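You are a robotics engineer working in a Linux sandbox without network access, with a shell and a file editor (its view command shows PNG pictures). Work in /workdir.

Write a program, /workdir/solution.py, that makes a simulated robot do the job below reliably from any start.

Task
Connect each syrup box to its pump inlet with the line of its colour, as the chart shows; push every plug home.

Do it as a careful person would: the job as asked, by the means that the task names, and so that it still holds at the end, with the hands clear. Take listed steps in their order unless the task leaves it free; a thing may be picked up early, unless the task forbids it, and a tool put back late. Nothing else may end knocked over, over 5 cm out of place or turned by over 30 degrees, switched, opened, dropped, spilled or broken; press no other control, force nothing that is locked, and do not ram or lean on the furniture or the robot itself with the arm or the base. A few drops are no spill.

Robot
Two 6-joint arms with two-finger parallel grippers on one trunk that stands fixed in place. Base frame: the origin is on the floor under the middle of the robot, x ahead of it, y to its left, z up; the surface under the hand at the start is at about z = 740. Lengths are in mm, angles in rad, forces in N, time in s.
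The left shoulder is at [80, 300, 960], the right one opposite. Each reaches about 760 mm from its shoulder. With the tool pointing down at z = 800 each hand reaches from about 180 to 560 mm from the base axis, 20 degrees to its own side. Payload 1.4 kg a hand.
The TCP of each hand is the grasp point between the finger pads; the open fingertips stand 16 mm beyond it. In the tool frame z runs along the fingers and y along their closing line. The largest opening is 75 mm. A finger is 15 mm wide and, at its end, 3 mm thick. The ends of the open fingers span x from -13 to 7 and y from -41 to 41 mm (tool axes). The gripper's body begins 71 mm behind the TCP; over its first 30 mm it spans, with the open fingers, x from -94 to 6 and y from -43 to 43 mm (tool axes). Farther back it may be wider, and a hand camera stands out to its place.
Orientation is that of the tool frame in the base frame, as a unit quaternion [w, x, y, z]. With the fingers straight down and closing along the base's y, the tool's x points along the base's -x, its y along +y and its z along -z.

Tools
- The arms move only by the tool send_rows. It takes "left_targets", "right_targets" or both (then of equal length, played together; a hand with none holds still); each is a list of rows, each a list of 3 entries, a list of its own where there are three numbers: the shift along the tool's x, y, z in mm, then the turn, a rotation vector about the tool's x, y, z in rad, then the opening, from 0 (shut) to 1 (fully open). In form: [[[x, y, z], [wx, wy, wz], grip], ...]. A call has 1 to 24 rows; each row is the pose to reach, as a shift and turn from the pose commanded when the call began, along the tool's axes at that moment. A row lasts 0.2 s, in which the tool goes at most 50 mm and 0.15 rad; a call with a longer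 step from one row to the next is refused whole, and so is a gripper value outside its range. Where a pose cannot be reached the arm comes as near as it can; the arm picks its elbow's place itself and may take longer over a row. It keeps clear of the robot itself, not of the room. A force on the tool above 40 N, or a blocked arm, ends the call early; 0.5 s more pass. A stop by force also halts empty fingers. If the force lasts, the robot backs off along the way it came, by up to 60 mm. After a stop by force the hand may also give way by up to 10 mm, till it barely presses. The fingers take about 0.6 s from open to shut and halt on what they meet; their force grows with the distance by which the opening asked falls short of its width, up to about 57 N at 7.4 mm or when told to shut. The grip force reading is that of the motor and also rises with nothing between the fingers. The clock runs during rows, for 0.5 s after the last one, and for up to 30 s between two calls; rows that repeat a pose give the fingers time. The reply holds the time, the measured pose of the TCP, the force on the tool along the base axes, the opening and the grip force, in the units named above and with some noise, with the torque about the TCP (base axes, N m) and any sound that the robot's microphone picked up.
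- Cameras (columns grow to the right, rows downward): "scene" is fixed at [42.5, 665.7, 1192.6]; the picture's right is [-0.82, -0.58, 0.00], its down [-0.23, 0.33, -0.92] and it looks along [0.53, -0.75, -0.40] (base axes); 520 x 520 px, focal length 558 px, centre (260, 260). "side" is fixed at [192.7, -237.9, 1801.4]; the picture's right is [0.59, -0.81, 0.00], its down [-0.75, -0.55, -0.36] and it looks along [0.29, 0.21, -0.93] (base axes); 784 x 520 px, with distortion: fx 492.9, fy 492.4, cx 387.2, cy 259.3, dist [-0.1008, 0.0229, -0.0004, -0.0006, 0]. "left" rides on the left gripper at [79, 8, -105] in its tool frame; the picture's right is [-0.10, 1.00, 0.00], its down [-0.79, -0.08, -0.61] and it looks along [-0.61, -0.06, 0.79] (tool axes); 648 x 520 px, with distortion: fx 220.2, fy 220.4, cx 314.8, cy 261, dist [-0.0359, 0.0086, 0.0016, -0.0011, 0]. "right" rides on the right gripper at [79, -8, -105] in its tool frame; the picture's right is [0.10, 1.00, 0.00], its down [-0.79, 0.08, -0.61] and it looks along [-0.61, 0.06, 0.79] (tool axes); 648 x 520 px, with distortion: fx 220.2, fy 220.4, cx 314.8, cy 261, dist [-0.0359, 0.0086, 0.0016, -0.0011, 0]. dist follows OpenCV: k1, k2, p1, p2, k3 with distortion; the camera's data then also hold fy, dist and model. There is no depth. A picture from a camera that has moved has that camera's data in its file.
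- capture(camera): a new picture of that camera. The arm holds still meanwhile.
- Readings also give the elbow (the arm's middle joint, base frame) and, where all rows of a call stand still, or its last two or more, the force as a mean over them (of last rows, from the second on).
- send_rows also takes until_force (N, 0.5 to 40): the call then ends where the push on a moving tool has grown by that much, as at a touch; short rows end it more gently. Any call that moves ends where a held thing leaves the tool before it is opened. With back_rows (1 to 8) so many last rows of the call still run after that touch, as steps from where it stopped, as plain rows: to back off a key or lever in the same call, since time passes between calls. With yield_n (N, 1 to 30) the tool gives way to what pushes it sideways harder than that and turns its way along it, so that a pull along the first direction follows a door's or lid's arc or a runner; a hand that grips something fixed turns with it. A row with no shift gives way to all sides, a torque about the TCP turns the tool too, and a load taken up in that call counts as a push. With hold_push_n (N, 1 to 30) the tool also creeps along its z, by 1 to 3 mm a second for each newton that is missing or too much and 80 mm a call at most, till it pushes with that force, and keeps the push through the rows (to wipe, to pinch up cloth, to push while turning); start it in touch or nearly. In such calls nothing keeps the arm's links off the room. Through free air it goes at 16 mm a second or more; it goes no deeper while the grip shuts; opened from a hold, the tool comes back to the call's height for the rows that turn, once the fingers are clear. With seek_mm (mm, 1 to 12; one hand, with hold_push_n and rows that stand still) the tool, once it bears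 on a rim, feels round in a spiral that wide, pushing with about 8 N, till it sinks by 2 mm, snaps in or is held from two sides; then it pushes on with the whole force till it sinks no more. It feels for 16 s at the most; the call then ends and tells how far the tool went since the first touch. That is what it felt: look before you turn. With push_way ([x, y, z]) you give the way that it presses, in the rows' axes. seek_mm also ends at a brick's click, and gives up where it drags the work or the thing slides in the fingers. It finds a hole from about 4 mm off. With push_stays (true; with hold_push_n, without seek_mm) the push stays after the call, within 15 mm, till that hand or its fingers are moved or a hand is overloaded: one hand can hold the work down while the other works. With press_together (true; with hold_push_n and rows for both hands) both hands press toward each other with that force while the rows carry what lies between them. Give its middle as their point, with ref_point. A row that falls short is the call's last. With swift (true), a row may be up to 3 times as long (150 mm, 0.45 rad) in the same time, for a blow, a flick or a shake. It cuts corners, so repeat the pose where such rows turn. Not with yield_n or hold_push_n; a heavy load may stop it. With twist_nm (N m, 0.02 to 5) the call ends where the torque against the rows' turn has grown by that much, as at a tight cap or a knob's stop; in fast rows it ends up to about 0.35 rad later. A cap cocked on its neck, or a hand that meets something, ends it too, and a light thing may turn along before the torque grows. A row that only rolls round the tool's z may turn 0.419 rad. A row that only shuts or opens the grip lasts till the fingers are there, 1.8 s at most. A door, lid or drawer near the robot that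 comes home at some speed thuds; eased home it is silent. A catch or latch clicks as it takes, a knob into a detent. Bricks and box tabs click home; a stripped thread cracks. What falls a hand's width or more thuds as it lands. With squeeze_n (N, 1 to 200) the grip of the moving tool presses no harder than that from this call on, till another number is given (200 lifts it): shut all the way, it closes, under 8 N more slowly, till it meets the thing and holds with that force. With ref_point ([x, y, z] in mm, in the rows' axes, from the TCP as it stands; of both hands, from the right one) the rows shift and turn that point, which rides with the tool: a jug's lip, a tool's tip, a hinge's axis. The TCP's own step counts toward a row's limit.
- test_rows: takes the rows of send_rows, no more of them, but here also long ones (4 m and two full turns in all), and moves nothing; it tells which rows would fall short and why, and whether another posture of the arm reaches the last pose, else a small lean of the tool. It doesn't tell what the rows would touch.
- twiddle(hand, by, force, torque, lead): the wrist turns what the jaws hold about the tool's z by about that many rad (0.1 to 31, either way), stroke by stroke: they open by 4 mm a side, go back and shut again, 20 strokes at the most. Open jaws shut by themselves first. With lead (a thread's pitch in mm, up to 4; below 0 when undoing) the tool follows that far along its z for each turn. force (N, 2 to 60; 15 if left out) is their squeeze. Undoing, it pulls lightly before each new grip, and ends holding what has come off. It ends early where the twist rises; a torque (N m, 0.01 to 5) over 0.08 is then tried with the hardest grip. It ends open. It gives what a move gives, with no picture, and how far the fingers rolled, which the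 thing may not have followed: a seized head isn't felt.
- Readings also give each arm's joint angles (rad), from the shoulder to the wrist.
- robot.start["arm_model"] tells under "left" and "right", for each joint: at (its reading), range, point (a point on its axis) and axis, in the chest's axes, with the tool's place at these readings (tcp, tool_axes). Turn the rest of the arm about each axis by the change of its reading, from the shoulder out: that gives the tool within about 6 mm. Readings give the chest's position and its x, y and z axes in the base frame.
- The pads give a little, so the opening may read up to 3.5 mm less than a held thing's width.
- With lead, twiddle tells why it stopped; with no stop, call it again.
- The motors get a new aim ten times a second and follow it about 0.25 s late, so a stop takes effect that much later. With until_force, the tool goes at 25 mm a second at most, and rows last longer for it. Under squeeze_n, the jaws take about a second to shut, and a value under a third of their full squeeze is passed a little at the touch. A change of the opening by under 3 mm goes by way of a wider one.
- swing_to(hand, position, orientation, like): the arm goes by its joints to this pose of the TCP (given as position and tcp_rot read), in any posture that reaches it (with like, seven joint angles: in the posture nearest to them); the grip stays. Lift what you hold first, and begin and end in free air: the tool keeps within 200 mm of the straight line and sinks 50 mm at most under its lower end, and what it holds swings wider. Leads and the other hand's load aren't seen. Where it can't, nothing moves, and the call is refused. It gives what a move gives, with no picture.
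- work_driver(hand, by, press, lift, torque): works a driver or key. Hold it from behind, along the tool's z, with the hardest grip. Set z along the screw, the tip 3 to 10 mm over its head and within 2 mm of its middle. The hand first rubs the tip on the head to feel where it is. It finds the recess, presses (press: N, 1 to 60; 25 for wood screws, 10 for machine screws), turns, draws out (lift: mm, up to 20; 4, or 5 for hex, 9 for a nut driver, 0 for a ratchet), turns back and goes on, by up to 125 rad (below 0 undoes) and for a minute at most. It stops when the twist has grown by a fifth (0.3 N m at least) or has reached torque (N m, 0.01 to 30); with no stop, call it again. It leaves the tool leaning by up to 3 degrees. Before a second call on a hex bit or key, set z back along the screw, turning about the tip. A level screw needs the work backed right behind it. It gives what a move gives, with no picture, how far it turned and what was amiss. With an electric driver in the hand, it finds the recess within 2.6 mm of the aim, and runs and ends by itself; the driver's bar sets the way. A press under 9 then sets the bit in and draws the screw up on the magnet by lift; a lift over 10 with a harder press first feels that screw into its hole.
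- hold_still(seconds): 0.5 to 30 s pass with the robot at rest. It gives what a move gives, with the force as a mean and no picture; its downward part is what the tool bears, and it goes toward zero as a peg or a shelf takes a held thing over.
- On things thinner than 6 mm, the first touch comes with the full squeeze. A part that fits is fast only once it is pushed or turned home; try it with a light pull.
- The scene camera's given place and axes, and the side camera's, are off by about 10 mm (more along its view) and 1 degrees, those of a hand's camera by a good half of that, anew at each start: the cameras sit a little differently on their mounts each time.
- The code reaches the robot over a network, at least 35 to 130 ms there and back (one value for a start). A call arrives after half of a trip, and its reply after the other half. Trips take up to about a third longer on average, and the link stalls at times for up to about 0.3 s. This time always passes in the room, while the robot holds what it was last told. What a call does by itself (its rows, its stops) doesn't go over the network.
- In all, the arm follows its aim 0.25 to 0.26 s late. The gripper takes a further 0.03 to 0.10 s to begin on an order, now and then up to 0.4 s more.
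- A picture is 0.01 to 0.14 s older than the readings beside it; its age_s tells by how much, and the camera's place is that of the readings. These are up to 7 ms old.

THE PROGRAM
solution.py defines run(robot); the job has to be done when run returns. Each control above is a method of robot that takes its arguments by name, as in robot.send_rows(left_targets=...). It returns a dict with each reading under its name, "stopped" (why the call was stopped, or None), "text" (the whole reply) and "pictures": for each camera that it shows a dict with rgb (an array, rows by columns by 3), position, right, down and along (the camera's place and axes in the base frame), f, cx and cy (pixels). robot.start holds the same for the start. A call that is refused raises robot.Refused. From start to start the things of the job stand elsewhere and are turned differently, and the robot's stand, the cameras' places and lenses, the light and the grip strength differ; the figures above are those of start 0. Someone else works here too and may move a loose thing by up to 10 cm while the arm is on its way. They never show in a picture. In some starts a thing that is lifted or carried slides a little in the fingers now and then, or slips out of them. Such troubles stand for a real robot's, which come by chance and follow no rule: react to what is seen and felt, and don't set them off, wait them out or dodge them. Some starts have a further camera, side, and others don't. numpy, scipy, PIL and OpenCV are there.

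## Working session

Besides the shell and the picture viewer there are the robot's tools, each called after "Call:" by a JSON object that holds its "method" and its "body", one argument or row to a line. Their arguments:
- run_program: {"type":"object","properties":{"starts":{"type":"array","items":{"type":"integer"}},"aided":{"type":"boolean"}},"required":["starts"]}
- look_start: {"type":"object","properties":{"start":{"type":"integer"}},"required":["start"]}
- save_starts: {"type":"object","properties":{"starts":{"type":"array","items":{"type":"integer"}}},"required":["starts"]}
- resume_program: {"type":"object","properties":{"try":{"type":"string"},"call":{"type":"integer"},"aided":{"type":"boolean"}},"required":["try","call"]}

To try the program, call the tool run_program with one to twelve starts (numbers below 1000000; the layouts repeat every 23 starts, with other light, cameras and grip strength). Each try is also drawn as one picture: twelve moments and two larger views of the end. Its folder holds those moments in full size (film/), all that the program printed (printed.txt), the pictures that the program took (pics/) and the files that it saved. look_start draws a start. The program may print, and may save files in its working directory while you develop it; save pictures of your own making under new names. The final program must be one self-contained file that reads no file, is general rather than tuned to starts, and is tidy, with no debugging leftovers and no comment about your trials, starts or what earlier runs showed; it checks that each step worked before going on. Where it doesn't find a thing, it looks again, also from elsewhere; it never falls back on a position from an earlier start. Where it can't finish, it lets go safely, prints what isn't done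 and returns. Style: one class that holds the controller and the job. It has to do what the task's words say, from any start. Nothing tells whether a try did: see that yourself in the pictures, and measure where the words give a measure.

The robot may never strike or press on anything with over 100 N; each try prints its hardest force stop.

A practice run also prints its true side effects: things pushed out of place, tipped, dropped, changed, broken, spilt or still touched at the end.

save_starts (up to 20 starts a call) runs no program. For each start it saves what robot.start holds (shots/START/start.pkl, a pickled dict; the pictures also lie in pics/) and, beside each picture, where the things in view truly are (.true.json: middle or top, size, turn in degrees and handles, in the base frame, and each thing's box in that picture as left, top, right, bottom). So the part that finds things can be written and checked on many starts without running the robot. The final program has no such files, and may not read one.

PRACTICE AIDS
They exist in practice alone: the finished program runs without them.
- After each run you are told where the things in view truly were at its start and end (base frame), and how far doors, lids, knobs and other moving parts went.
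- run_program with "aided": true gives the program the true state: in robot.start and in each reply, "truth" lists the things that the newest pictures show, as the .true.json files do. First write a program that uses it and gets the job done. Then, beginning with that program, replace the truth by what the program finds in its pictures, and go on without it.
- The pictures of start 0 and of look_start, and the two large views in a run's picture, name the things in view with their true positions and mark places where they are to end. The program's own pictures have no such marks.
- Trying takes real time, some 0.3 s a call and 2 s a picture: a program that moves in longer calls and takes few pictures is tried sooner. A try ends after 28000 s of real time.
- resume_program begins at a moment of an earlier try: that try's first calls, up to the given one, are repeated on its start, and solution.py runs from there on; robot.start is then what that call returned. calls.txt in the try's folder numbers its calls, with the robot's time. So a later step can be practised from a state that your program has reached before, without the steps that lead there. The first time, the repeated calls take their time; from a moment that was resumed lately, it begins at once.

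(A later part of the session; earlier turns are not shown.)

```bash
cd /workdir && cat parts/6handle.py
```

```text
    # ---------------------------------------------------------------- handling

    def look_for(self, arm, plug):
        """Looks for a plug close by; gives the picture, and the plug as it lies now or None."""
        view = self.look(arm)
        self.map_table(view)
        near = [(seen.quality - np.linalg.norm(seen.centre - plug.centre) / 100, seen)
                for seen in self.find_plugs(view, plug.colour)
                if seen.quality > 0.75 and np.linalg.norm(seen.centre - plug.centre) < 130]
        barrel = self.project(view, plug.centre + np.outer(range(-12, 13, 4), plug.axis))
        log(' look_for', self.robot.n, self.sample(view.maps["white"], barrel).mean().round(2), [(p.centre - plug.centre, round(self.heading_of(p.axis) / DEG), round(p.quality, 2), round(p.fit, 2)) for _, p in near])
        if self.sample(view.maps["white"], barrel).mean() < 0.3:  # hidden or shaded, not gone
            near.append((0.85, plug))
        return view, max(near, key=lambda pair: pair[0])[1] if near else None

    def hover(self, plug, port, grasp):
        """Goes over a plug and looks at it; gives it as it lies now, and a grasp or None."""
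        arm = grasp.arm
        for _ in range(3):
            arm.opening = grasp.opening
            if not self.travel(arm, self.grasp_pose(plug, grasp, HOVER)):
                break
            view, plug = self.look_for(arm, plug)
            if plug and not self.has_room(plug, grasp, 0):
                grasp = self.choose_grasp(plug, port, [arm])
            if not (plug and grasp):
                break
            (here, turn), (there, wanted) = self.pose(arm), self.grasp_pose(plug, grasp, HOVER)
            if (np.linalg.norm(there - here) < 30
                    and np.linalg.norm(self.turn_of(turn.T @ wanted)) < 0.4):
                self.mind_hoses(view, plug, grasp)
                return plug, grasp
        return plug, None

    def mind_hoses(self, view, plug, grasp):
        """Narrows a grasp, or keeps it over the hoses, if any lie where the fingers come down."""
        lines = sum(view.loose[colour] for colour in COLOURS if colour != plug.colour)
        position, turn = self.grasp_pose(plug, grasp, 3)
        along = self.squared(plug, grasp)[1]
        asides = np.outer((1, -1), np.arange(10, grasp.opening / 2 + 5)).ravel()
        spots = (position + turn @ TIP + asides[:, None, None] * np.cross(Z, along)
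                 + np.arange(-6, 9, 2)[:, None] * grasp.sense * along)
        shares = self.sample(lines, self.project(view, spots)).mean(axis=1)
        free = np.abs(asides[shares > 0.2]).min(initial=99)
        if free < 99:
            grasp.opening = 26 + 17 * abs(grasp.skew)
        grasp.height = OVER_HOSES if free < 15 else ON_TABLE
        if free < 99: log('  hoses', free)

    def clasp(self, plug, grasp):
        """Lowers the fingers round a plug; they stay shut only if they hold its barrel alone."""
        arm = grasp.arm
        rise = 11 * abs(np.sin(grasp.lean))
        for height in (grasp.height, OVER_HOSES + (grasp.height > 0) * 2):
            self.move(arm, self.grasp_pose(plug, grasp, height + rise), pace=6, learn=False)
            width = self.grip(arm, 0)
            log('  clasp', self.robot.n, G(grasp), height, (self.pose(arm)[0] - self.grasp_pose(plug, grasp, height + rise)[0]) @ self.turn(self.heading_of(plug.axis) * Z), 'width', width)
            if HELD_WIDTH[0] < width < HELD_WIDTH[1]:
                position, turn = self.pose(arm)
                if height == ON_TABLE:
                    position[2] = TABLE + rise - (turn @ TIP)[2]
                centre, axis = self.squared(plug, grasp)
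                arm.held = Record(colour=plug.colour, lay=plug,
                                  centre=(centre - position) @ turn * [1, 0, 1],
                                  axis=self.unit(axis @ turn * [1, 0, 1]))
                break
            self.grip(arm, grasp.opening)
            if width < HELD_WIDTH[0]:
                break

    def pick(self, plug, port, grasp):
        """Picks up a plug; gives the grasp that holds it, or None."""
        plug, grasp = self.hover(plug, port, grasp)
        if not grasp:
            return None
        arm, close = grasp.arm, self.grasp_pose(plug, grasp, 26)
        arm.opening = 3  # shut fingers come down between hanging hoses, and then part them
        if self.move(arm, close, pace=20) and np.linalg.norm(self.pose(arm)[0] - close[0]) < 16:
            self.grip(arm, grasp.opening)
            self.clasp(plug, grasp)
        else: log('  not lowered', self.pose(arm)[0] - close[0])
        self.move(arm, self.grasp_pose(plug, grasp, 50), pace=18)
        return grasp if self.holds(arm) else None

    def holds(self, arm):
        return bool(arm.held) and self.reading[arm.name + "_opening"] > HELD_WIDTH[0]

    def let_go(self, arm, retreat):
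        """Opens the fingers and draws them back."""
        self.grip(arm, 30)
        arm.held = None
        position, turn = self.pose(arm)
        self.move(arm, (position + retreat, turn), pace=15)

    def set_down(self, arm, port):
        """Lays what the hand holds on the table, if it can where it suits its port."""
        spot = self.choose_spot(arm, port) if self.holds(arm) else None
        log(' set_down', self.robot.n, spot and (spot.centre, round(self.heading_of(spot.axis) / DEG)), self.reading[arm.name + '_opening'])
        if spot:
            position, turn = self.held_pose(arm.held, spot.centre, spot.axis)
            self.travel(arm, (position + 35 * Z, turn))
            port.spots.append(spot.centre)
        position, turn = self.pose(arm)
        lowest = min((turn @ TIP)[2], (turn @ arm.held.centre)[2] - BARREL_RADIUS)
        for height in (0, 15, 30):
            pose = np.r_[position[:2], TABLE + height - lowest], turn
            if self.reading[arm.name + "_opening"] > 2 and self.fits(arm, pose, 30, 2):
                self.move(arm, pose, pace=12, learn=False)
                break
        self.let_go(arm, 45 * Z)

    def tug(self, colour, end):
        """Pinches a line near an end that cannot be taken, and draws that into the open."""
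        hose, grasp = self.choose_pinch(colour, end) or (None, None)
        log('TUG', self.robot.n, colour, end, hose and (hose.centre, grasp.arm.name, grasp.tilt, grasp.lean))
        if not hose:
            return
        arm = grasp.arm
        self.failed.append((hose.centre, None))
        self.make_way(arm, hose.centre)
        arm.opening = grasp.opening
        if not self.travel(arm, self.grasp_pose(hose, grasp, HOVER)):
            return
        view, asides = self.look(arm), np.arange(-24, 25)
        spots = hose.centre + np.outer(asides, np.cross(Z, hose.axis))
        shares = self.sample(view.maps[colour], self.project(view, spots + 4 * Z))
        scores = np.convolve(shares, np.ones(7) / 7, "same") - np.abs(asides) / 100
        hose.centre = spots[scores.argmax()]
        log('  hose', asides[scores.argmax()], scores.max().round(2))
        if scores.max() < 0.4 or not self.has_room(hose, grasp, -2):
            return
        self.move(arm, self.grasp_pose(hose, grasp, 30), self.grasp_pose(hose, grasp, ON_TABLE),
                  pace=12, learn=False)
        if self.grip(arm, 0) > 2:
            middle = self.row() - 130
            beyond_end = np.linalg.norm(hose.centre - end) > 130 or abs(middle - end[0]) < 45
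            pull = 60 * beyond_end * self.unit(hose.centre - end) + (middle - end[0]) * X
            pull[0] = np.clip(hose.centre[0] + pull[0], middle - 70, middle + 60) - hose.centre[0]
            log('  width', self.reading[arm.name + '_opening'], pull)
            self.draw(arm, pull * [1, 1, 0])
        self.let_go(arm, 55 * Z)

    def draw(self, arm, pull):
        """Lifts a pinched hose and draws it step by step, no further than it follows freely."""
        start, turn = self.pose(arm)
        count = int(np.linalg.norm(pull) / 18) + 2
        for share, height in zip(np.linspace(0, 1, count), [20] + [28] * (count - 2) + [12]):
            goal = start + share * pull + height * Z
            if not (self.fits(arm, (goal, turn), 26, -3)
                    and self.move(arm, (goal, turn), pace=20, learn=False)
                    and np.linalg.norm(self.pose(arm)[0] - goal) < 15):
                log('  held back', share, self.pose(arm)[0] - goal)
                return

    def measure_hold(self, view, pitch=False):
        """Finds how the plug lies between the fingers. Its barrel's rear face shows as a disc
        of deep colour; for its pitch, its front rim has to stand before a socket's pale ring."""
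        held, (position, turn) = view.arm.held, view.tool
        frame = np.array([held.axis, Y, np.cross(held.axis, Y)])
        middle = held.centre * [1, 0, 1]
        shifts = np.moveaxis(np.mgrid[-18:13:2.0, -1.5:1.6:0.3, -9:9.1:0.25], 0, 3)

        def rim(name, end, angles, radius):
            spokes = np.outer(np.cos(angles * DEG), frame[2]) + np.outer(np.sin(angles * DEG), Y)
            points = (middle + end * BARREL_END * held.axis + shifts @ frame
                      + radius * spokes[:, None, None, None])
            return self.sample(view.maps[name], self.project(view, position + points @ turn.T))

        inner, outer = (rim("pale", -1, np.linspace(-145, 145, 24), r) for r in (7.9, 9.3))
        rear = np.tanh((outer - inner) / 0.9).mean(axis=0)
        inner, outer = (rim("grey", 1, np.linspace(-49, 49, 11), r) for r in (8.0, 9.6))
        inner, outer = np.array([inner, outer]) / (np.percentile(outer, 95) + 1)
        front = (np.tanh((outer - inner) / 0.4) - 4 * np.clip(inner - 0.5, 0, 1)).mean(axis=0)
        rise = shifts[0, 0, :, 2] - shifts[0, 0, :, 2:]
        sight = (view.arm.camera[0] - middle) @ frame.T
        hidden = rise < 4 + 2 * BARREL_END * sight[2] / sight[0]
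        scores = (rear[..., None] + 0.4 * pitch * np.where(hidden, 0.1, front[:, :, None])
                  - 0.01 * np.abs(rise) - np.abs(shifts) @ [[0.015], [0], [0.005]])
        best = np.unravel_index(scores.argmax(), scores.shape)
        log('  hold', self.robot.n, shifts[best[:3]], rise[best[2:]], scores.max().round(2))
        held.centre = middle + (shifts[best[:3]] + Z * rise[best[2:]] / 2) @ frame
        held.axis = self.unit(2 * BARREL_END * held.axis + rise[best[2:]] * frame[2])

    def tip_offset(self, arm, port):
        """How deep the held plug's tip is in a port, and how far aside and above."""
        position, turn = self.pose(arm)
        tip = position + turn @ (arm.held.centre + NOZZLE_END * arm.held.axis)
        return (tip - self.socket(port.front, port.index)[0]) @ self.front(port.front)[1]

    def present(self, arm, port):
        """Holds the plug before its port, or beside it if that is hidden, and measures both."""
        arm.strain = np.zeros(6)
        for aside in (0, 70 * arm.side, -70 * arm.side):
            pose = self.port_pose(arm.held, port, 45, (aside, 10 + abs(aside) / 2))
            if not (self.travel(arm, pose) and self.holds(arm)):
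                return False
            self.loosen(port.front, 2, 0.02)
            view = self.look(arm, search=True)
            log(' present', self.robot.n, port.front in view.seen, self.state[self.slots[port.front]], H(self, arm))
            if port.front in view.seen:
                self.measure_hold(view)
                return self.serves(arm, port, arm.held) and (
                    abs(self.tip_offset(arm, port)[1]) < 35
                    or self.travel(arm, self.port_pose(arm.held, port, 45, (0, 10))))
        return False

    def line_up(self, arm, port, run_up):
        """Brings the plug's tip close before its port, looking as it goes.

        Gives False if the port is lost from sight or a caught line holds the hand back.
        """
        if not self.move(arm, self.port_pose(arm.held, port, 20), pace=20):
            return False
        for gap, gain, tolerance in ((11, 0.85, 4.0), (5, 0.55, 1.5)):
            for _ in range(4):
                if not self.land(arm, self.port_pose(arm.held, port, gap, AIM), run_up, gain):
                    return False
                astray = np.linalg.norm(self.tip_offset(arm, port)[1:] - AIM)
                if astray < tolerance:
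                    break
                log('  astray', self.tip_offset(arm, port).round())
            if astray > tolerance + 4:
                return False
            self.loosen(port.front, 0.5, 0.005)
            view = self.look(arm)
            log('  gap', gap, self.robot.n, port.front in view.seen, self.tip_offset(arm, port), arm.strain * 1000)
        self.measure_hold(view, pitch=True)
        return port.front in view.seen and self.holds(arm)

    def touch(self, arm, port, offset, run_up):
        """Runs the plug's tip against a socket, and so learns how far off the plug is held."""
        for _ in range(4):
            if not self.land(arm, self.port_pose(arm.held, port, -OVERRUN, offset), run_up, 0):
                return False
            depth = self.tip_offset(arm, port)[0]
            log('  peck', self.robot.n, offset, self.tip_offset(arm, port))
            sight = arm.held.centre - arm.camera[0]
            arm.held.centre = arm.held.centre - depth * sight / (sight @ arm.held.axis)
            if -2 < depth < OVERRUN - 1.7:
                break
        return self.holds(arm)

    def bear(self, arm, port, offset, force):
        """Pushes the held plug along its port with a force; gives its tip's offset then."""
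        pose = self.port_pose(arm.held, port, -self.tip_offset(arm, port)[0], offset)
        self.press(arm, pose, arm.held.centre + NOZZLE_END * arm.held.axis,
                   force * self.socket(port.front, port.index)[1])
        log('   F', force, self.tip_offset(arm, port), self.reading[arm.name + '_force'], self.snapped)
        return self.tip_offset(arm, port)

    def push(self, arm, port, offset, entered=False):
        """Pushes harder and harder till the plug snaps home; False if it would not go in."""
        depths, self.snapped = [self.tip_offset(arm, port)[0]], False
        forces = [*LIGHT_PUSHES, *HARD_PUSHES]
        while forces and len(depths) < 16 and self.holds(arm) and not self.snapped:
            if forces[0] in HARD_PUSHES and not entered:
                break
            depth, *aside = self.bear(arm, port, offset, forces[0])
            depths.append(depth)
            if forces[0] in HARD_PUSHES and depth < 4:
                break
            entered = entered or depth - depths[1] > 3.1
            offset = aside + np.clip(offset - aside, -2.5, 2.5)
            if depth - depths[-2] < 3.5:
                forces.pop(0)
        self.relax(arm)
        port.done = self.snapped
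        return entered or port.done

    def sticks(self, arm, port):
        """Whether the held plug withstands a light pull."""
        before = self.tip_offset(arm, port)
        after = self.bear(arm, port, before[1:], -2.5)
        self.relax(arm)
        return before[0] - after[0] < 4.5

    def leave(self, arm, port):
        """Lets go of a plug in its port; a box may have slid back under the push."""
        port.filled = True
        self.follow(port, self.tip_offset(arm, port)[0] - NOZZLE_END + BARREL_END)
        self.let_go(arm, 30 * Z - 12 * self.socket(port.front, port.index)[1])

    def follow(self, port, slide):
        if port.front != "pump":
            way = self.socket(port.front)[1]
            self.state[self.slots[port.front]][:2] += max(slide, 0) * way[:2]
            self.loosen(port.front, 5, 0.08)

    def plug_in(self, arm, port):
        """Feels for the socket with the held plug and pushes it in, or else draws it back."""
        if not self.present(arm, port):
            return
        run_up = self.run_up(arm, self.port_pose(arm.held, port, 0),
                             arm.held.centre + NOZZLE_END * arm.held.axis,
                             self.socket(port.front, port.index)[1])
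        lined_up, drift = False, np.zeros(2)
        for count, wanted in enumerate(AIM + PECKS, 1):
            offset = wanted - lined_up * drift
            if not ((lined_up or self.line_up(arm, port, run_up))
                    and self.touch(arm, port, offset, run_up)):
                break
            drift[0] = 0.7 * np.clip(self.tip_offset(arm, port)[1] - offset[0], -8, 8)
            gave_way = self.push(arm, port, offset)
            depth = self.tip_offset(arm, port)[0]
            if port.done or gave_way and self.sticks(arm, port) or not self.holds(arm):
                return self.leave(arm, port)
            lined_up = not gave_way and count % 5 > 0 and abs(drift[0]) < 3
            if gave_way:
                self.follow(port, depth)
                if not self.present(arm, port):
                    break
        self.move(arm, self.port_pose(arm.held, port, 45), pace=12)

    def push_home(self, port):
        """Takes hold of a plug that sticks in its port, and pushes it home."""
        arm = max(self.arms.values(), key=lambda arm: arm.side * self.seat(port)[0][1])
        held = self.ideal_hold(port.colour)
        log('HANDLE', self.robot.n, self.reading['clock'], port.colour, port.front, 'push_home')
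        self.make_way(arm, self.seat(port)[0])
        arm.opening = 32
        if not self.travel(arm, self.port_pose(held, port, 15, (0, 45))):
            return
        self.loosen(port.front, 2, 0.02)
        plug = self.plug_at(self.look(arm), port)
        log('  at', plug.fit, plug.centre - self.seat(port)[0])
        position, turn = self.held_pose(held, plug.centre - 2 * plug.axis, self.seat(port)[1])
        port.filled = plug.fit > SEEN
        if not (port.filled and self.move(arm, (position + 25 * Z, turn), (position, turn), pace=10)):
            return
        if HELD_WIDTH[0] < self.grip(arm, 0) < HELD_WIDTH[1] + 1:
            arm.held = held
            self.push(arm, port, self.tip_offset(arm, port)[1:], entered=True)
            port.pushes += 1
        self.let_go(arm, 30 * Z - 12 * plug.axis)
```

```bash
cd /workdir && cat dev.py replay.py ed.py sm.py lg.sh t_plan.py t_spot.py t_ord.py; cat e12.py
```

```text
# ======================= development harness =======================
import pickle, time, traceback
np.set_printoptions(precision=2, suppress=True, linewidth=220)
_LOG = open("log.txt", "w")
def log(*a):
    print(*a, file=_LOG, flush=True)
class Rec:
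    def __init__(s, robot):
        s.r = robot; s.start = robot.start; s.Refused = robot.Refused; s.n = 0; s.truth = robot.start.get("truth"); s.job = None
        s.f = open("calls.pkl", "wb"); pickle.dump(robot.start, s.f)
    def __getattr__(s, k):
        fn = getattr(s.r, k)
        def g(**kw):
            try: r = fn(**kw)
            except s.Refused as e:
                log("REFUSED", k, e); raise
            s.n += 1
            if r.get("truth"): s.truth = r["truth"]
            if r.get("stopped"): log("#%d STOPPED" % s.n, r["stopped"])
            for line in r["text"].split("\n"):
                if not line.startswith(("clock", "left_", "right_", "chest", "taken", "left joints", "right joints", "truth", "stops so far", "stopped in")): log("#%d   ~" % s.n, line[:200])
            d = {a: b for a, b in r.items() if a not in ("pictures", "text", "left", "right", "scene", "side")}
            if k == "capture":
                p = dict(r["pictures"][kw["camera"]]); p["rgb"] = cv2.imencode(".png", p["rgb"])[1]; d["pic"] = p
                d["job"] = pickle.dumps({a: b for a, b in vars(s.job).items() if a not in ("robot", "views", "ground") and not callable(b)})
            pickle.dump((s.n, k, kw, d), s.f); s.f.flush()
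            return r
        return g
def restore(robot, run, n):
    import glob
    f = open(glob.glob('/workdir/runs/%s/calls.pkl' % run)[0], 'rb'); start = pickle.load(f)
    while True:
        m, k, kw, d = pickle.load(f)
        if m == n: break
    r = Rec(robot); r.start = start; r.n = n
    r.f = open("calls.pkl", "wb"); pickle.dump(start, r.f)
    j = r.job = SyrupLines(r); vars(j).update(pickle.loads(d['job']))
    return r, j
def tr(r, name):
    return [(t['centre'], t.get('yaw'), t.get('tilt')) for t in (r.truth or []) if t['name'].startswith(name)]
def G(g):
    return g and "%s lean%d sk%d o%d %s %.1f" % ((g.arm.name, g.sense, round(g.tilt / DEG)), round(g.lean / DEG), round(g.skew / DEG), g.opening, "direct" if g.direct else "relay", g.cost)
def H(j, arm):
    P, R = j.pose(arm); h = arm.held; c = P + R @ (h.centre + 2 * h.axis); a = R @ h.axis
    o = "held %s %.1f" % (h.centre, np.degrees(np.arctan2(h.axis[2], -h.axis[0])))
    T = tr(j.robot, h.colour + " plug")
    if T:
        t = min(T, key=lambda t: np.linalg.norm(t[0] - c)); o += " true-est %s yaw %s/%.1f tilt %s/%.1f" % (t[0] - c, t[1], np.degrees(np.arctan2(a[1], a[0])), t[2], np.degrees(np.arccos(a[2])))
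    return o
import pickle, numpy as np, cv2, glob, types, sys
np.set_printoptions(precision=2, suppress=True, linewidth=220)
from mont import mont
def source(): return ''.join(open(f).read() for f in sorted(glob.glob('/workdir/parts/*.py')))
S=types.ModuleType('S'); S.log=print; S.H=lambda *a:''; S.G=lambda g: g and ((g.arm.name,g.sense,round(g.tilt*57.3)),round(g.lean*57.3),g.opening,g.direct,round(g.cost,1)); exec(compile(source(),'src','exec'),S.__dict__)
class Fake:
    class Refused(Exception): pass
    n=0
    def capture(s,camera): return {'pictures':{camera:s.pic}}
def calls(run):
    f=open(glob.glob('/workdir/runs/%s/calls.pkl'%run)[0],'rb'); start=pickle.load(f); C={}
    while True:
        try: n,k,kw,d=pickle.load(f)
        except EOFError: break
        C[n]=(k,kw,d)
    return start,C
def at(start,C,n,job=None):
    k,kw,d=C[n]; st=pickle.loads(d['job'])
    if job is None:
        r=Fake(); r.start=start; job=S.SyrupLines(r); vars(job).update(st)
        for h,a in job.arms.items():
            if not hasattr(a,'held'): a.held=None
            if not hasattr(a,'leash'): a.leash=45
            if not hasattr(a,'strain'): a.strain=np.zeros(6)
            if getattr(a,'gains',None) is None:
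                j0=S.SyrupLines(r); r.pic=start['pictures'][h]; j0.snap(j0.arms[h]); a.gains=j0.arms[h].gains
    else:
        job.reading=st['reading']
        for h in job.arms: job.arms[h].joints=st['arms'][h].joints
    p=dict(d['pic']); p['rgb']=cv2.imdecode(p['rgb'],1); job.robot.pic=p; job.robot.truth=d.get('truth')
    return job,job.arms[kw['camera']]
def pic(C,n):
    k,kw,d=C[n]; im=cv2.imdecode(d['pic']['rgb'],1)[:,:,::-1]
    return (im[::-1,::-1] if kw['camera'] in('left','right') else im).copy()
def caps(C): return [n for n in C if C[n][0]=='capture']
def show(v,*sets,sc=2,crop=None,mask=False):
    im=cv2.resize(v.rgb[:,:,::-1].clip(0,255).astype('u1'),None,fx=sc,fy=sc,interpolation=cv2.INTER_CUBIC)
    if mask: im[cv2.Canny(cv2.resize((v.hand*255).astype('u1'),None,fx=sc,fy=sc),50,100)>0]=(0,255,0)
    for pts,col in zip(sets,[(255,0,255),(255,255,0),(0,255,255)]):
        pts=np.array(pts)
        if len(pts)==0: continue
        if pts.shape[-1]==3: pts=S.SyrupLines.project(v,pts)
        for q in pts: cv2.circle(im,tuple((((q+.5)*sc-.5)*16).astype(int)),12,col,-1,cv2.LINE_AA,4)
    if crop: im=im[crop[1]*sc:crop[3]*sc,crop[0]*sc:crop[2]*sc].copy()
    return im
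def fronts(job): return np.vstack([job.front(n)[0]+o[1]@job.front(n)[1].T for n in job.found for o in job.front_outline(n)])
def view_at(start,C,n,search=True):
    j,arm=at(start,C,n); v=j.look(arm,search); return j,v
if __name__=='__main__':
    start,C=calls(sys.argv[1]); cs=caps(C); a,b=int(sys.argv[2]),int(sys.argv[3]); cs=[n for n in cs if a<=n<=b]
    crop=len(sys.argv)>4
    mont([pic(C,n)[170:400,200:460].copy() if crop else pic(C,n) for n in cs],'tmp/a.jpg',4 if len(cs)>6 or crop else 3,(1.5 if crop else 0.65 if len(cs)>6 else 0.8),lab=['%d %s'%(n,C[n][1]['camera']) for n in cs])
def sub(p,*pairs):
    p='/workdir/parts/'+p; s=open(p).read()
    for a,b in zip(pairs[::2],pairs[1::2]):
        if isinstance(a,tuple):
            i=s.index(a[0]); k=s.index(a[1],i) if a[1] else len(s); s=s[:i]+b+s[k:]
        else:
            assert s.count(a)==1,(s.count(a),a); s=s.replace(a,b)
    open(p,'w').write(s)
import sys,re,glob
def nums(s): return [float(x) for x in re.findall(r'-?\d+\.?\d*(?:e[-+]\d+)?',s)]
def summ(run,full=True):
    out=[];cur=''
    for l in open(run+'/log.txt'):
        t=l.split()
        if not t or t[0]=='?': continue
        if t[0]=='HANDLE':
            out.append(cur); cur='%s %s>%s %s'%(t[1],t[3][:3],'P' if t[4]=='pump' else 'B',re.sub(r"[',()]|eft|ight|lean0 |sk0 |direct |o33 ",'',' '.join(t[5:])))
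        elif t[0]=='look_for': cur+=' L' if 'array' in l else ' L-none(%s)'%t[1]
        elif t[0]=='clasp': cur+=' w%s%s'%(t[-1],'' if ' -3.0 [' in l else '^')
        elif t[0]=='hard': cur+=''
        elif 'STOPPED' in l and 'blocked' in l: pass
        elif t[0]=='astray': cur+=(' a%d,%d'%tuple(nums(l)[1:3]) if max(map(abs,nums(l)[1:3]))>8 else '')
        elif t[0]=='hoses': cur+=' h'+t[1]
        elif t[0]=='present':
            m=re.search(r'tilt (\d+)/([\d.]+)',l); cur+=' |P%s%s'%(t[1],'' if t[2]=='True' else '(unseen)')+(' t%s'%m[1] if m and abs(int(m[1])-90)>3 else '')
        elif t[0]=='hold':
            n=nums(l)
            if abs(n[1])>5 or abs(n[3])>3 or abs(n[4])>2.5: cur+=' H(%d,%d,%d)'%(n[1],n[3],n[4])
        elif t[0].startswith('[['): pass
        elif t[0]=='gap': cur+='' if t[3]=='True' else ' unseen%s'%t[2]
        elif t[0]=='peck': cur+=' .'; dmax=0
        elif t[0]=='F':
            n=nums(l)
            if n[0]<0: cur+=' pull%d'%n[1]; continue
            cur=re.sub(r'\.[-\d!]*$','.%d%s'%(round(n[1]),'!' if t[-1]=='True' else ''),cur)
        elif t[0]=='set_down': cur+=' SD%s'%t[1]+str([int(x) for x in nums(l)[1:]]).replace(' ','')
        elif 'snap' in l: pass
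        elif t[0]=='DONE': cur+=' OK'
        elif 'STOPPED' in l: cur=re.sub(r'( \.[-\d]*)?$',lambda m:' <%s>'%'F40'+(m[1] or ''),cur,count=1)
        elif '~' in l: cur=re.sub(r'( \.[-\d]*)?$',lambda m:' <%s>'%' '.join(t)[:60]+(m[1] or ''),cur,count=1)
        else: cur+=' '+' '.join(t)[:200]
    out.append(cur); return out
if __name__=='__main__':
  for pat in sys.argv[1:]:
    for run in sorted(glob.glob('runs/'+pat)):
        L=[l for l in summ(run) if l]; easy=lambda l: re.search(r'L( h[\d.]+)? w[\d.^]+ \|P\d+( \.\d*){0,3} \.\d+! OK$',l)
        print('\n==',run,end=' '); print(''.join(' '+l.split()[1] if easy(l) else '\n'+l+' ;' for l in L))
#!/bin/bash
# lg.sh run from-pattern lines
grep -v "^   ?" runs/$1/log.txt | grep -m1 -A$3 -- "$2" | sed -E 's/ +/ /g; s/\[ /[/g; s/ False$//; s/np.float64//g; s/stopped in (row [0-9]+).*blocked.*/\1/' | cut -c1-200 | awk '/^ F|^#/{printf "%s",$0; next} {printf "\n%s",$0}'; echo
from replay import *
import time
for s in [1,3,9,15]:
    start,C=calls('011_start%d'%s); j,vr=view_at(start,C,24); j,arm=at(start,C,14,j); vl=j.look(arm,True); j,_=at(start,C,24,j)
    j.ports=[S.Record(colour=c,front=f,index=i,done=False,tries=0) for c,k in dict(red=2, yellow=3, blue=0, orange=1, green=4).items() for f,i in((c,2),('pump',k))]
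    j.ground={}; j.failed=[]
    for v in (vl,vr): j.map_table(v)
    j.look_from=lambda arm,*a: vl if arm.name=='left' else vr
    t=time.time(); pairs=j.scan(S.OUTLOOKS[0]); t1=time.time(); print(s,j.state[26:].reshape(6,3)[:,:2].ravel().round()); c=j.choose(pairs); print(t1-t,time.time()-t1,c[0].colour,c[1].front)
a=j.arms['left']; P,R,piv,ax=j.forward(a,a.joints); print((piv-P)@R)
a=j.arms['right']; P,R,piv,ax=j.forward(a,a.joints); print((piv-P)@R)
from replay import *
import t_sd,time
for r,n,c,a,s,b,rel,kind in t_sd.D:
    if not(rel and r.startswith('018')) or (r,n) not in [('018_start34',285),('018_start41',327),('018_start41',435),('018_start46',199),('018_start46',215),('018_start46',231),('018_start46',444),('018_start45',326),('018_start28',301),('018_start41',312),('018_start40',317),('018_start24',205),('018_start49',239),('018_start50',368)]: continue
    st,C=calls(r); m=max(k for k in caps(C) if k<n); j,arm=at(st,C,m)
    two=[k for k in caps(C) if k<m and C[k][1]['camera']]; 
    sc=[]
    for k in two[::-1]:
        jj,v=view_at(st,C,k); 
        if v.opening>70: jj.map_table(v); sc.append(v)
        if len(sc)==2: break
    j.ground={col:np.max([j.sample(v.loose[col],j.project(v,S.GRID+4*S.Z))*(v.arm.side*S.GRID[...,1]>-80) for v in sc],axis=0) for col in S.COLOURS}
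    port=[p for p in j.ports if p.colour==c and p.front==kind.split()[0]][0]; port.spots=[]
    plug=S.Record(colour=c,centre=np.array(a[:3]),axis=j.level(a[3]*S.DEG)); g=j.choose_grasp(plug,port,[arm])
    P,R=j.grasp_pose(plug,g,0); cc,ax=j.squared(plug,g); arm.held=S.Record(colour=c,lay=plug,centre=(cc-P)@R*[1,0,1],axis=j.unit(ax@R*[1,0,1]))
    o=[];t=time.time()
    for _ in range(3):
        sp=j.choose_spot(arm,port); port.spots.append(sp.centre); tr=sp.centre-plug.centre+150*plug.axis
        o.append([*sp.centre[:2].astype(int).tolist(),round(j.heading_of(sp.axis)/S.DEG),round(j.heading_of(tr)/S.DEG)])
    print(r,n,c,kind[:20],'from',[int(x) for x in a[:2]+a[3:]],'old',[int(x) for x in s[:2]+s[3:]],'new',o,'%.1fs'%((time.time()-t)/3))
import re,glob,sys,numpy as np
from t_sd import nums
col=sys.argv[1]
for run in sorted(sum((glob.glob('runs/'+p) for p in sys.argv[2:]),[])):
    o=[];last=None;cur=None;prev=''
    for l in open(run+'/log.txt'):
        t=l.split()
        if not t: continue
        if t[0].startswith('[['): n=nums(l); row,py=n[15],n[16]
        if t[0]=='?' and t[1]==col and t[2]==col: n=nums(l); cur=(round(row-n[0]),round(n[1]-py),int(n[3]))
        if t[0]=='HANDLE':
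            if cur and(last is None or np.abs(np.subtract(cur,last)).max()>12): o.append('%s%s'%(prev,str(cur).replace(' ','')));last=cur
            elif prev: o.append(prev)
            prev=t[3][0]+('P' if t[4]=='pump' else 'B')
            if t[3]==col and t[4]==col: break
    print(run[5:8],run[14:],*o)
def run(robot):
    run,n,col=('016_start13',41,'blue') if robot.start['clock']<200 else ('016_start18',251,'orange')
    r,j=restore(robot,run,n)
    port=[p for p in j.ports if p.colour==col and p.front==col][0]
    try:
        if n==41: j.plug_in(j.arms['right'],port)
        else: j.push_home(port)
        log('DONE',port.done)
        global TIME_LIMIT
        TIME_LIMIT=j.reading['clock']+(60 if n==41 else 110)
        j.work()
    except Exception: log(traceback.format_exc())
```

```bash
cd /workdir && python3 sm.py '019_start64' | cut -c1-400; cat top.py
```

```text
== runs/019_start64 
30 blu>P l 1 40 lean10 sk-13 o35 0.8 L w16.4 |P42 H(0,6,0) H(6,-1,10) . <F40> .8 pull-17 |P73 H(0,-6,0) INSERT FAILED 74 SD74[285,220,749,56,16] ;
85 blu>P l 1 40 0.0 L w16.2 |P96 H(0,5,0) H(6,-7,-1) . .4 .13! OK ; ora>P blu>B yel>P red>P gre>P ora>B
345 gre>B r 1 40 0.0 L w16.3 |P358 .20! OK TUG 381 yellow [428.69 64.94 748.93] (array([356., -90., 740.]), 'left', 0.4, 0) hose -6 0.75 width 3.4 [-85.6 -55.09 -3.15] held back 0.3333333333333333 [14.8 7.53 -2.86] TUG 396 yellow [437.39 45.11 748.87] (array([ 360., -116., 740.]), 'left', 0.4, 0) hose 16 0.82 width 3.7 [-67.82 -51.84 -2.86] held back 0.2 [12.77 6.61 -5.48] ;
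410 red>B r 1 25 relay 3.5 L h11.0 w16.3^ SD418[325,120,749,36,16] ;
429 red>B l 1 40 sk-26 o39 0.9 L w16.5 |P442 a-15,-2 a-12,-1 .1 .19! OK TUG 475 yellow [436.79 44.77 748.83] (array([358., -32., 740.]), 'left', 0.4, 0) hose -4 0.8 width 9.2 [-83.89 -0. -0. ] held back 0.4 [22.46 -1.28 0.83] TUG 489 yellow [434.42 45.1 748.84] (array([338., -72., 740.]), 'left', 0.0, 0) hose 0 0.0 TUG 497 yellow [434.82 44.92 748.84] (array([358., -30., 740.]), 'left', 0.4, 0) ho
594 yel>B l -1 40 lean20 o26 relay 5.5 L PICK FAILED TUG 609 yellow [ 472. -120.17 748.95] (array([ 412., -180., 740.]), 'right', 0.4, 0.3) hose 19 0.61 TUG 624 yellow [ 471.89 -119.41 748.99] (array([340., -98., 740.]), 'left', 0.4, 0) hose 0 0.0 TUG 644 yellow [ 382. -180. 740.] (array([340., -68., 740.]), 'left', 0.0, 0) hose 2 0.38 ;
656 yel>B l -1 40 lean20 o26 relay 8.0 L PICK FAILED TUG 671 yellow [439.52 16.33 749.05] (array([ 368., -142., 740.]), 'left', 0.4, 0) hose 18 0.4 TUG 687 yellow [ 470.89 -117.04 749.07] (array([ 408., -182., 740.]), 'right', 0.4, 0.3) hose 0 0.0 TUG 702 yellow [443.63 24.88 748.97] (array([ 340., -100., 740.]), 'left', 0.4, 0) hose 0 0.11 TUG 718 yellow [ 471.7 -119.18 748.97] (array([ 410., -17
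from replay import *
import re
run=sys.argv[1]; s,C=calls(run); cs=caps(C); a,b=int(sys.argv[2]),int(sys.argv[3])
hs=[int(m) for m in re.findall(r'^(?:HANDLE|TUG) (\d+)',open('runs/'+run+'/log.txt').read(),re.M)]+[cs[-1]]
ims=[];lab=[]
G=np.moveaxis(np.mgrid[640:190:-1.5,480:-480:-1.5,744:745][...,0],0,2)
for n in hs:
    if not a<=n<=b: continue
    two=[c for c in cs if c<=n][-2:]; im=np.zeros(G.shape,'f4')
    for c in two:
        j,v=view_at(s,C,c); t=j.sample(v.rgb,j.project(v,G)); m=v.arm.side*G[...,1]>0; im[m]=t[m]
    ims.append(im[:,:,::-1].clip(0,255).astype('u1').copy()); lab.append(str(n))
mont(ims,'tmp/a.jpg',3,1,lab=lab)
```

```bash
cd /workdir && cat parts/2vision.py | sed -n 1,400p
```

```text
    # ---------------------------------------------------------------- pictures

    def snap(self, arm):
        """A new picture from a hand camera, turned upright, with its colour maps."""
        picture = self.robot.capture(camera=arm.name)["pictures"][arm.name]
        rgb = np.asarray(picture["rgb"])[::-1, ::-1].astype(np.float32)
        size = np.array(rgb.shape[1::-1])
        view = Record(
            arm=arm, joints=arm.joints, opening=self.reading[arm.name + "_opening"], size=size,
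            focal=np.array([picture["f"], picture.get("fy", picture["f"])]),
            centre=size - 1 - np.array([picture["cx"], picture["cy"]]),
            lens=np.array(picture.get("dist", np.zeros(5))) * [1, 1, -1, -1, 1])
        self.place_camera(view)
        self.mask_view(view)
        if arm.gains is None:
            arm.gains = self.balance(view, rgb)
        view.rgb = rgb * arm.gains
        view.maps = self.colour_maps(view.rgb, np.clip((rgb[..., 0] - 238) / 14, 0, 1))
        return view

    def balance(self, view, rgb):
        """A camera's gains that give the table under its hand a standard colour."""
        spots = np.mgrid[0:150:5, -150:150:5, 0:1].reshape(3, -1).T + [*view.tool[0][:2], TABLE]
        colours = self.sample(rgb, self.project(view, spots)) + 1
        unclipped = colours[colours[:, 0] <= max(240, np.percentile(colours[:, 0], 20))]
        tint = np.median(unclipped / unclipped[:, 2:], axis=0)
        return np.float32(TABLE_COLOUR / (tint * np.percentile(colours[:, 2], 75)))

    @staticmethod
    def colour_maps(rgb, glare):
        """How well each pixel fits each colour, from 0 to 1."""
        def above(excess, blur):
            return np.clip(excess / blur + 0.5, 0, 1)

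        smooth = cv2.GaussianBlur(rgb, (0, 0), 0.6)
        hue, saturation, value = cv2.split(cv2.cvtColor(smooth, cv2.COLOR_RGB2HSV))
        maps = {}
        for colour, (middle, tolerance, least) in COLOURS.items():
            if colour in ("orange", "yellow"):  # overexposure turns them greener
                middle, tolerance = middle + 5 * glare, tolerance + 4 * glare
            if colour == "orange":  # where it is as dim as cardboard it has to be purer
                least = np.clip(least + (200 - value) / 220, least, 0.73)
            maps[colour] = (above(tolerance - np.abs((hue - middle + 180) % 360 - 180), 3)
                            * above(saturation - least, 0.1) * above(value - 25, 15))
        near = np.ones((9, 9))
        grey = maps["grey"] = smooth.min(axis=2)
        maps["pale"] = np.log((grey + 12) ** 2 / (value + 12))
        maps["white"] = above(0.36 - saturation, 0.12)
        maps["bright"] = above(grey / (cv2.dilate(grey, near) + 1) - 0.7, 0.3)
        maps["dark"] = above(0.68 - value / (cv2.dilate(value, near) + 1), 0.3)
        return maps

    def place_camera(self, view):
        arm = view.arm
        mount = self.state[arm.slot][7:]
        position, turn, view.pivots, view.hinges = self.forward(
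            arm, view.joints + self.offsets(arm, view.joints))
        view.tool = position, turn
        view.eye = position + turn @ (arm.camera[0] + mount[:3])
        view.axes = turn @ self.turn(mount[3:]) @ arm.camera[1]

    @staticmethod
    def project(view, points):
        """Pixels of points; those out of sight fall outside the picture."""
        local = (points - view.eye) @ view.axes
        depth = np.maximum(local[..., 2], 0.4 * np.hypot(local[..., 0], local[..., 1]) + 1e-6)
        x, y = local[..., 0] / depth, local[..., 1] / depth
        k1, k2, p1, p2, k3 = view.lens
        r = x * x + y * y
        gain = 1 + r * (k1 + r * (k2 + r * k3))
        bent = np.stack([x * gain + 2 * p1 * x * y + p2 * (r + 2 * x * x),
                         y * gain + 2 * p2 * x * y + p1 * (r + 2 * y * y)], -1)
        return bent * view.focal + view.centre

    @staticmethod
    def rays(view, pixels):
        bent = (np.reshape(pixels, (-1, 1, 2)) - view.centre) / view.focal
        flat = cv2.undistortPoints(bent, np.eye(3), view.lens).reshape(-1, 2)
        return np.c_[flat, np.ones(len(flat))] @ view.axes.T

    def on_level(self, view, pixels, height):
        rays = self.rays(view, pixels)
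        return view.eye + rays * (height - view.eye[2]) / np.minimum(rays[:, 2:], -1e-3)

    @staticmethod
    def sample(image, pixels, outside=0.0):
        shape = pixels.shape[:-1]
        values = cv2.remap(image, pixels.reshape(shape[0], -1, 2).astype(np.float32), None,
                           cv2.INTER_LINEAR, borderValue=(outside,) * 3)
        return values.reshape(shape + image.shape[2:])

    @staticmethod
    def finger_outline(opening, side):
        """A finger's outer edge, its end and its inner front edge, in the tool frame."""
        lines = ([(5.7, 2.8, 15), (5.7, 7.55, -11.5), (5.7, 20.4, -42)],
                 [(5.2, 0.4, 16), (5.2, 1.4, 16)],
                 [(-16.1, 0.2, 5), (-50.4, 2.2, -35)])
        return [(np.array(line) + Y * opening / 2) * [1, side, 1] for line in lines]

    def cover(self, view, solids):
        """The pixels that convex solids cover, each given by its corners."""
        mask = np.zeros(view.size[::-1], np.float32)
        for corners in solids:
            if np.max((corners - view.eye) @ view.axes[:, 2]) > 30:
                pixels = np.rint(self.project(view, corners)).astype(np.int32)
                cv2.fillConvexPoly(mask, cv2.convexHull(pixels), 1.0)
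        return mask

    def plug_corners(self, centre, axis):
        aside = self.unit(np.cross(Z, axis))
        spokes = SPOKES[:, 1:] @ [aside, np.cross(axis, aside)]
        return centre + np.vstack([along * axis + radius * spokes for along, radius in (
            (BARREL_END, BARREL_RADIUS), (-BARREL_END, BARREL_RADIUS), (FERRULE_END - 10, 3))])

    def mask_view(self, view):
        """Notes the pixels that the camera's own gripper covers, and plugs off the table."""
        position, turn = view.tool
        parts = [np.array(list(itertools.product((-90, 8), (-46, 46), (-62, -190))), float)]
        for side in (1, -1):
            root = np.array([(8, 31, -62), (8, 31, -78), (8, 2, -62), (-90, 2, -71),
                             (-90, 28, -71), (5.7, 0, 16), (-8, 0, 13), (5.7, 7.5, -11.5)])
            outer, end, inner = self.finger_outline(view.opening, side)
            parts += [(root + Y * view.opening / 2) * [1, side, 1],
                      np.vstack([outer[:2], end, inner])]
        hand = self.cover(view, [position + part @ turn.T for part in parts])
        plugs = [self.seat(port) for port in self.ports if port.done]
        if view.arm.held:
            plugs.append((position + turn @ view.arm.held.centre, turn @ view.arm.held.axis))
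        raised = self.cover(view, [self.plug_corners(*plug) for plug in plugs])
        view.hand = cv2.dilate(hand, np.ones((5, 5)))
        view.hidden = np.maximum(view.hand, cv2.dilate(raised, np.ones((3, 3))))

    def in_sight(self, view, points, mask):
        return self.sample(mask, self.project(view, points), 1.0) < 0.5

    def find_edges(self, view, inside, points, along, outward, reach):
        """Looks across a model outline for the place where the map called inside ends.

        Gives the pixels found, the outline's normals in the picture, and which are sure.
        """
        pixels = self.project(view, points)
        normals = self.unit((self.project(view, points + 0.1 * along) - pixels)[:, ::-1] * [1, -1])
        out = self.project(view, points + 0.1 * outward) - pixels
        normals *= np.sign(np.sum(out * normals, axis=1, keepdims=True))
        steps = np.arange(-reach - 2, reach + 2.01, 0.5)
        across = pixels[:, None] + steps[:, None] * normals[:, None]
        rgb, member = self.sample(view.rgb, across), self.sample(view.maps[inside], across)
        slope = np.linalg.norm(rgb[:, 4:] + rgb[:, 3:-1] - rgb[:, 1:-3] - rgb[:, :-4], axis=2) / 2
        before, middle, after = slope[:, 1:-3], slope[:, 2:-2], slope[:, 3:-1]
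        drop = (member[:, :-8] - member[:, 8:]) * (middle >= np.maximum(before, after))
        score = drop * np.sqrt(middle) * np.exp(-0.5 * (steps[4:-4] / reach) ** 2)
        best = np.arange(len(points)), score.argmax(axis=1)
        bend = np.minimum(before - 2 * middle + after, -1e-6)[best]
        shift = steps[4:-4][best[1]] + 0.25 * np.clip((before - after)[best] / bend, -1, 1)
        found = pixels + shift[:, None] * normals
        framed = np.all((found > 3) & (found < view.size - 4), axis=1)
        return found, normals, framed & (drop[best] > 0.4) & (middle[best] > 7)

    def misfit(self, view, points, found, normals):
        """Distances from found edges in pixels, and their change with the points' places."""
        probes = self.project(view, points + 0.01 * np.array([0 * X, X, Y, Z])[:, None])
        distances = np.sum((probes - found) * normals, axis=2)
        return distances[0], (distances[1:] - distances[0]).T / 0.01

    # ------------------------------------------------------------- calibration

    def front(self, name):
        """The foot of a front's middle, and its axes: x leads into the box or pump."""
        x, y, heading = self.state[self.slots[name]]
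        return np.array([x, y, TABLE]), self.turn(heading * Z)

    def socket(self, name, index=2):
        """A socket's mouth and the way into it; the pump's count from the left."""
        foot, axes = self.front(name)
        return foot + axes @ [0, INLET_PITCH * (2 - index), SOCKET_HEIGHT], axes[:, 0]

    def seat(self, port):
        """Centre and axis of the barrel of a plug that is home."""
        mouth, way = self.socket(port.front, port.index)
        return mouth - BARREL_END * way, way

    @staticmethod
    def front_outline(name):
        """Rings and label of a front in its own axes: (map, points, outward directions)."""
        if name == "pump":
            rings = [12 * SPOKES + [0, INLET_PITCH * i, SOCKET_HEIGHT] for i in range(-2, 3)]
            return [("bright", np.vstack(rings), np.vstack([SPOKES] * 5))]
        label = np.vstack([np.linspace((0, -50, 128.3), (0, 50, 128.3), 20),
                           np.linspace((0, -50, 90.4), (0, 50, 90.4), 20),
                           np.linspace((0, 54.3, 95), (0, 54.3, 124), 8),
                           np.linspace((0, -54.3, 95), (0, -54.3, 124), 8)])
        return [("white", 14.4 * SPOKES + SOCKET_HEIGHT * Z, SPOKES),
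                (name, label, np.repeat([Z, -Z, Y, -Y], [20, 20, 8, 8], axis=0))]

    def match_front(self, view, name, reach):
        foot, axes = self.front(name)
        rows, expected = [np.zeros((0, 7))], 0
        for inside, local, outward in self.front_outline(name):
            points = foot + local @ axes.T
            shown = self.in_sight(view, points, view.hidden)
            shown &= np.linalg.norm(points - view.eye, axis=1) < SIGHT
            shown &= self.unit(points - view.eye) @ axes[:, 0] > 0.25
            if shown.any():
                found, normals, sure = self.find_edges(
                    view, inside, points, np.cross(outward, X) @ axes.T, outward @ axes.T, reach)
                rows.append(np.c_[local, found, normals][sure & shown])
                expected += shown.sum()
        return Record(name=name, rows=np.vstack(rows), expected=expected)

    def match_fronts(self, view, names, reach):
        self.mask_view(view)
        return [self.match_front(view, name, reach) for name in sorted(names)]

    def match_fingers(self, view, reach):
        position, turn = view.tool
        rows = []
        for side in (1, -1):
            lines = self.finger_outline(view.opening, side)
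            for line, outward, count in zip(lines, (side * Y, Z, -side * Y), (14, 3, 14)):
                for a, b in zip(line, line[1:]):
                    local = np.linspace(a, b, count)
                    found, normals, sure = self.find_edges(
                        view, "dark", position + local @ turn.T, turn @ self.unit(b - a),
                        turn @ outward, reach)
                    rows.append(np.c_[local, found, normals][sure])
        return Record(name="fingers", rows=np.vstack(rows), expected=90)

    def equations(self, view, match):
        """A match's misfit and its change with the calibration and the joints' slack."""
        origin, axes = view.tool if match.name == "fingers" else self.front(match.name)
        points = origin + match.rows[:, :3] @ axes.T
        misfit, rates = self.misfit(view, points, match.rows[:, 3:5], match.rows[:, 5:])
        table = np.zeros((len(points), len(self.state) + 6))
        own = table[:, view.arm.slot]
        own[:, 7:10] = -rates @ view.tool[1]
        own[:, 10:] = np.cross(rates, points - view.eye) @ view.tool[1]
        if match.name != "fingers":
            for j in range(6):
                own[:, j] = np.cross(rates, points - view.pivots[j]) @ view.hinges[j]
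            own[:, 6] = own[:, 1] * self.reach_of(view.arm, view.joints)
            table[:, -6:] = own[:, :6]
            table[:, self.slots[match.name]] = np.c_[rates[:, :2],
                                                     np.cross(points - origin, rates)[:, 2]]
        return misfit, table

    def adjust(self, view, rounds):
        """One robust Kalman update of the calibration from a picture.

        Each round is a function that matches the model anew and the misfit to allow in it.
        Gives the names of the matches that fit in the end, and of those that do not.
        """
        arm, count = view.arm, len(self.state)
        prior = np.r_[self.state, np.zeros(6)]
        stiffness = np.zeros((count + 6, count + 6))
        stiffness[:count, :count] = np.linalg.inv(self.spread)
        stiffness[count:, count:] = np.diag(JOINT_SLACK ** -2)
        for matcher, allowed in rounds:
            matches = [match for match in matcher() if match.expected]
            for _ in range(2):
                now = np.r_[self.state, arm.slack]
                normal, pull = stiffness.copy(), stiffness @ (prior - now)
                for match in matches:
                    match.misfit, table = self.equations(view, match)
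                    weighted = table.T / (1 + (match.misfit / allowed) ** 2) ** 2 / 0.4 ** 2
                    normal += weighted @ table
                    pull -= weighted @ match.misfit
                now += np.linalg.solve(normal, pull)
                self.state, arm.slack = now[:count], now[count:]
                self.place_camera(view)
        self.spread = np.linalg.inv(normal)[:count, :count]
        good = {m.name for m in matches if np.sum(np.abs(m.misfit) < 0.5) > 0.5 * m.expected}
        return good, {m.name for m in matches} - good

    def calibrate_mount(self, view):
        """Finds how the camera sits on its gripper from the open fingers in its picture."""
        saved = self.state.copy(), self.spread
        outlines = [self.finger_outline(view.opening, side) for side in (1, -1)]
        inner, outer = [], []
        for side, (edge, end, front) in zip((1, -1), outlines):
            for line, outward in ((edge[:2], side * Y), (edge[1:], side * Y), (front, -side * Y)):
                inner += list(np.linspace(*line, 8) - 1.5 * outward)
                outer += list(np.linspace(*line, 8) + 2.5 * outward)
        shifts = np.array(list(itertools.product(np.arange(-18, 18.1, 1.5), repeat=3)))
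        shade = np.log(view.rgb.max(axis=2) + 10)
        dark, light = (self.sample(shade, self.project(
            view, view.tool[0] + (np.array(points) - shifts[:, None]) @ view.tool[1].T))
            for points in (inner, outer))
        self.state[view.arm.slot][7:10] += shifts[np.clip(light - dark, -0.5, 0.5).sum(1).argmax()]
        self.place_camera(view)
        good, _ = self.adjust(view, [(lambda r=r: [self.match_fingers(view, r)], r / 2)
                                     for r in (4, 3, 2)])
        if not good:
            self.state, self.spread = saved
        self.place_camera(view)
        self.mask_view(view)
        return bool(good)

    def blobs(self, view, image, height):
        """Places at a height over the table where a colour is as thick as a plug, thickest first."""
        grid = GRID + height * Z
        thick = cv2.GaussianBlur(self.sample(image, self.project(view, grid)), (0, 0), 7 / GRID_STEP)
        peaks = (thick == cv2.dilate(thick, np.ones((13, 13)))) & (thick > 0.42)
        return grid[peaks][np.argsort(-thick[peaks])]

    def find_mouths(self, view):
        """Places of sockets: of dark holes in pale rings, and behind the plugs that are home."""
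        grey = np.log(view.maps["grey"] + 10)
        pit = cv2.GaussianBlur(grey, (0, 0), 3.0) - cv2.GaussianBlur(grey, (0, 0), 1.2)
        peaks = (pit == cv2.dilate(pit, np.ones((7, 7)))) & (pit > 0.08) & (view.hidden == 0)
        holes = self.on_level(view, np.argwhere(peaks)[:, ::-1] * 1.0, TABLE + SOCKET_HEIGHT)
        hole, ring, beyond = (
            np.percentile(self.sample(grey, self.project(view, holes[:, None] + radius * SPOKES)),
                          share, axis=1) for radius, share in ((0, 50), (8.5, 15), (18.5, 70)))
        mouths = list(holes[(ring > beyond + 0.2) & (ring > hole + 0.15)])
        for port in self.ports:
            if port.done:
                seat, way = self.seat(port)
                barrels = self.blobs(view, view.maps[port.colour], SOCKET_HEIGHT)
                mouths += list(barrels[np.linalg.norm(barrels - seat, axis=1) < 55][:2]
                               + BARREL_END * way)
        return np.array([mouth for mouth in mouths if np.linalg.norm(mouth - view.eye) < SIGHT])

    def find_rings(self, view):
        """Pixels of the sockets seen from above: {front: [(index, pixel), ...]}."""
        mouths = self.find_mouths(view)
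        if not len(mouths):
            return {}
        pixels = self.project(view, mouths)
        label = np.array(list(itertools.product([0], range(-40, 41, 10), range(48, 82, 4))))
        rings = {}
        for colour in COLOURS:
            share = self.sample(view.maps[colour],
                                self.project(view, mouths[:, None] + label)).mean(axis=1)
            if share.max() > 0.3:
                rings[colour] = [(2, pixels[share.argmax()])]
        for first, last in itertools.permutations(mouths, 2):
            span = first - last
            if abs(span[1] / (4 * INLET_PITCH) - 1) < 0.25 and abs(span[0]) < 80:
                gaps = np.linalg.norm(np.linspace(first, last, 5)[:, None] - mouths, axis=2)
                if gaps.min(axis=1).max() < 8:
                    rings["pump"] = list(enumerate(pixels[gaps.argmin(axis=1)]))
        return rings

    def loosen(self, name, shift, turn):
        """Allows for a front having moved by about that much."""
        self.spread = self.spread.copy()
        self.spread[self.slots[name], self.slots[name]] += np.diag([shift, shift, turn]) ** 2

    def register(self, view, names, rings):
        """Fits the calibration to the fronts in a picture, leaving out those that do not fit.

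        Those in rings are sought there, the others where they were. Gives those that fit.
        """
        names = names | set(rings)
        saved = self.state, self.spread, view.arm.slack
        while True:
            self.state, self.spread, view.arm.slack = saved[0].copy(), *saved[1:]
            self.place_camera(view)
            anchors = [self.anchor(view, name, rings[name]) for name in rings if name in names]
            rounds = [(lambda: anchors, 100.0)] * (2 if anchors else 0)
            rounds += [(lambda r=r: self.match_fronts(view, names, r), r / 2)
                       for r in (6, 4, 2.5, 1.5)]
            good, bad = self.adjust(view, rounds)
            if not bad:
                self.found |= good
                return good
            names -= bad

    def anchor(self, view, name, rings):
        """A match of a front's ring centres; the front is put there if it is new or has moved."""
        pixels = np.array([pixel for _, pixel in rings])
        places = self.on_level(view, pixels, TABLE + SOCKET_HEIGHT)
        gap = np.linalg.norm(places - [self.socket(name, i)[0] for i, _ in rings], axis=1).max()
        doubt = 500 * np.sqrt(np.trace(self.spread[view.arm.slot, view.arm.slot][:6, :6]))
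        if name not in self.found or name != "pump" and (view.seen or gap > 12 + doubt):
            self.state[self.slots[name]] = *places.mean(axis=0)[:2], 0.0
            self.loosen(name, 50, 0.2)
        elif view.seen:
            self.loosen(name, gap, gap / 100)
        rows = [[0, INLET_PITCH * (2 - index), SOCKET_HEIGHT, *pixel, *normal]
                for index, pixel in rings for normal in np.eye(2)]
        return Record(name=name, rows=np.array(rows), expected=len(rows))

    def look(self, arm, search=False):
        """Takes a picture and calibrates by it; with search it also finds new and moved fronts."""
        view = self.snap(arm)
        saved = self.state, self.spread
        view.seen = self.register(view, self.found, {})
        rings = self.find_rings(view) if search else {}
        rings = {name: pixels for name, pixels in rings.items() if name not in view.seen}
        if rings:
            self.state, self.spread = saved
            view.seen = self.register(view, view.seen or self.found, rings)
        return view
```

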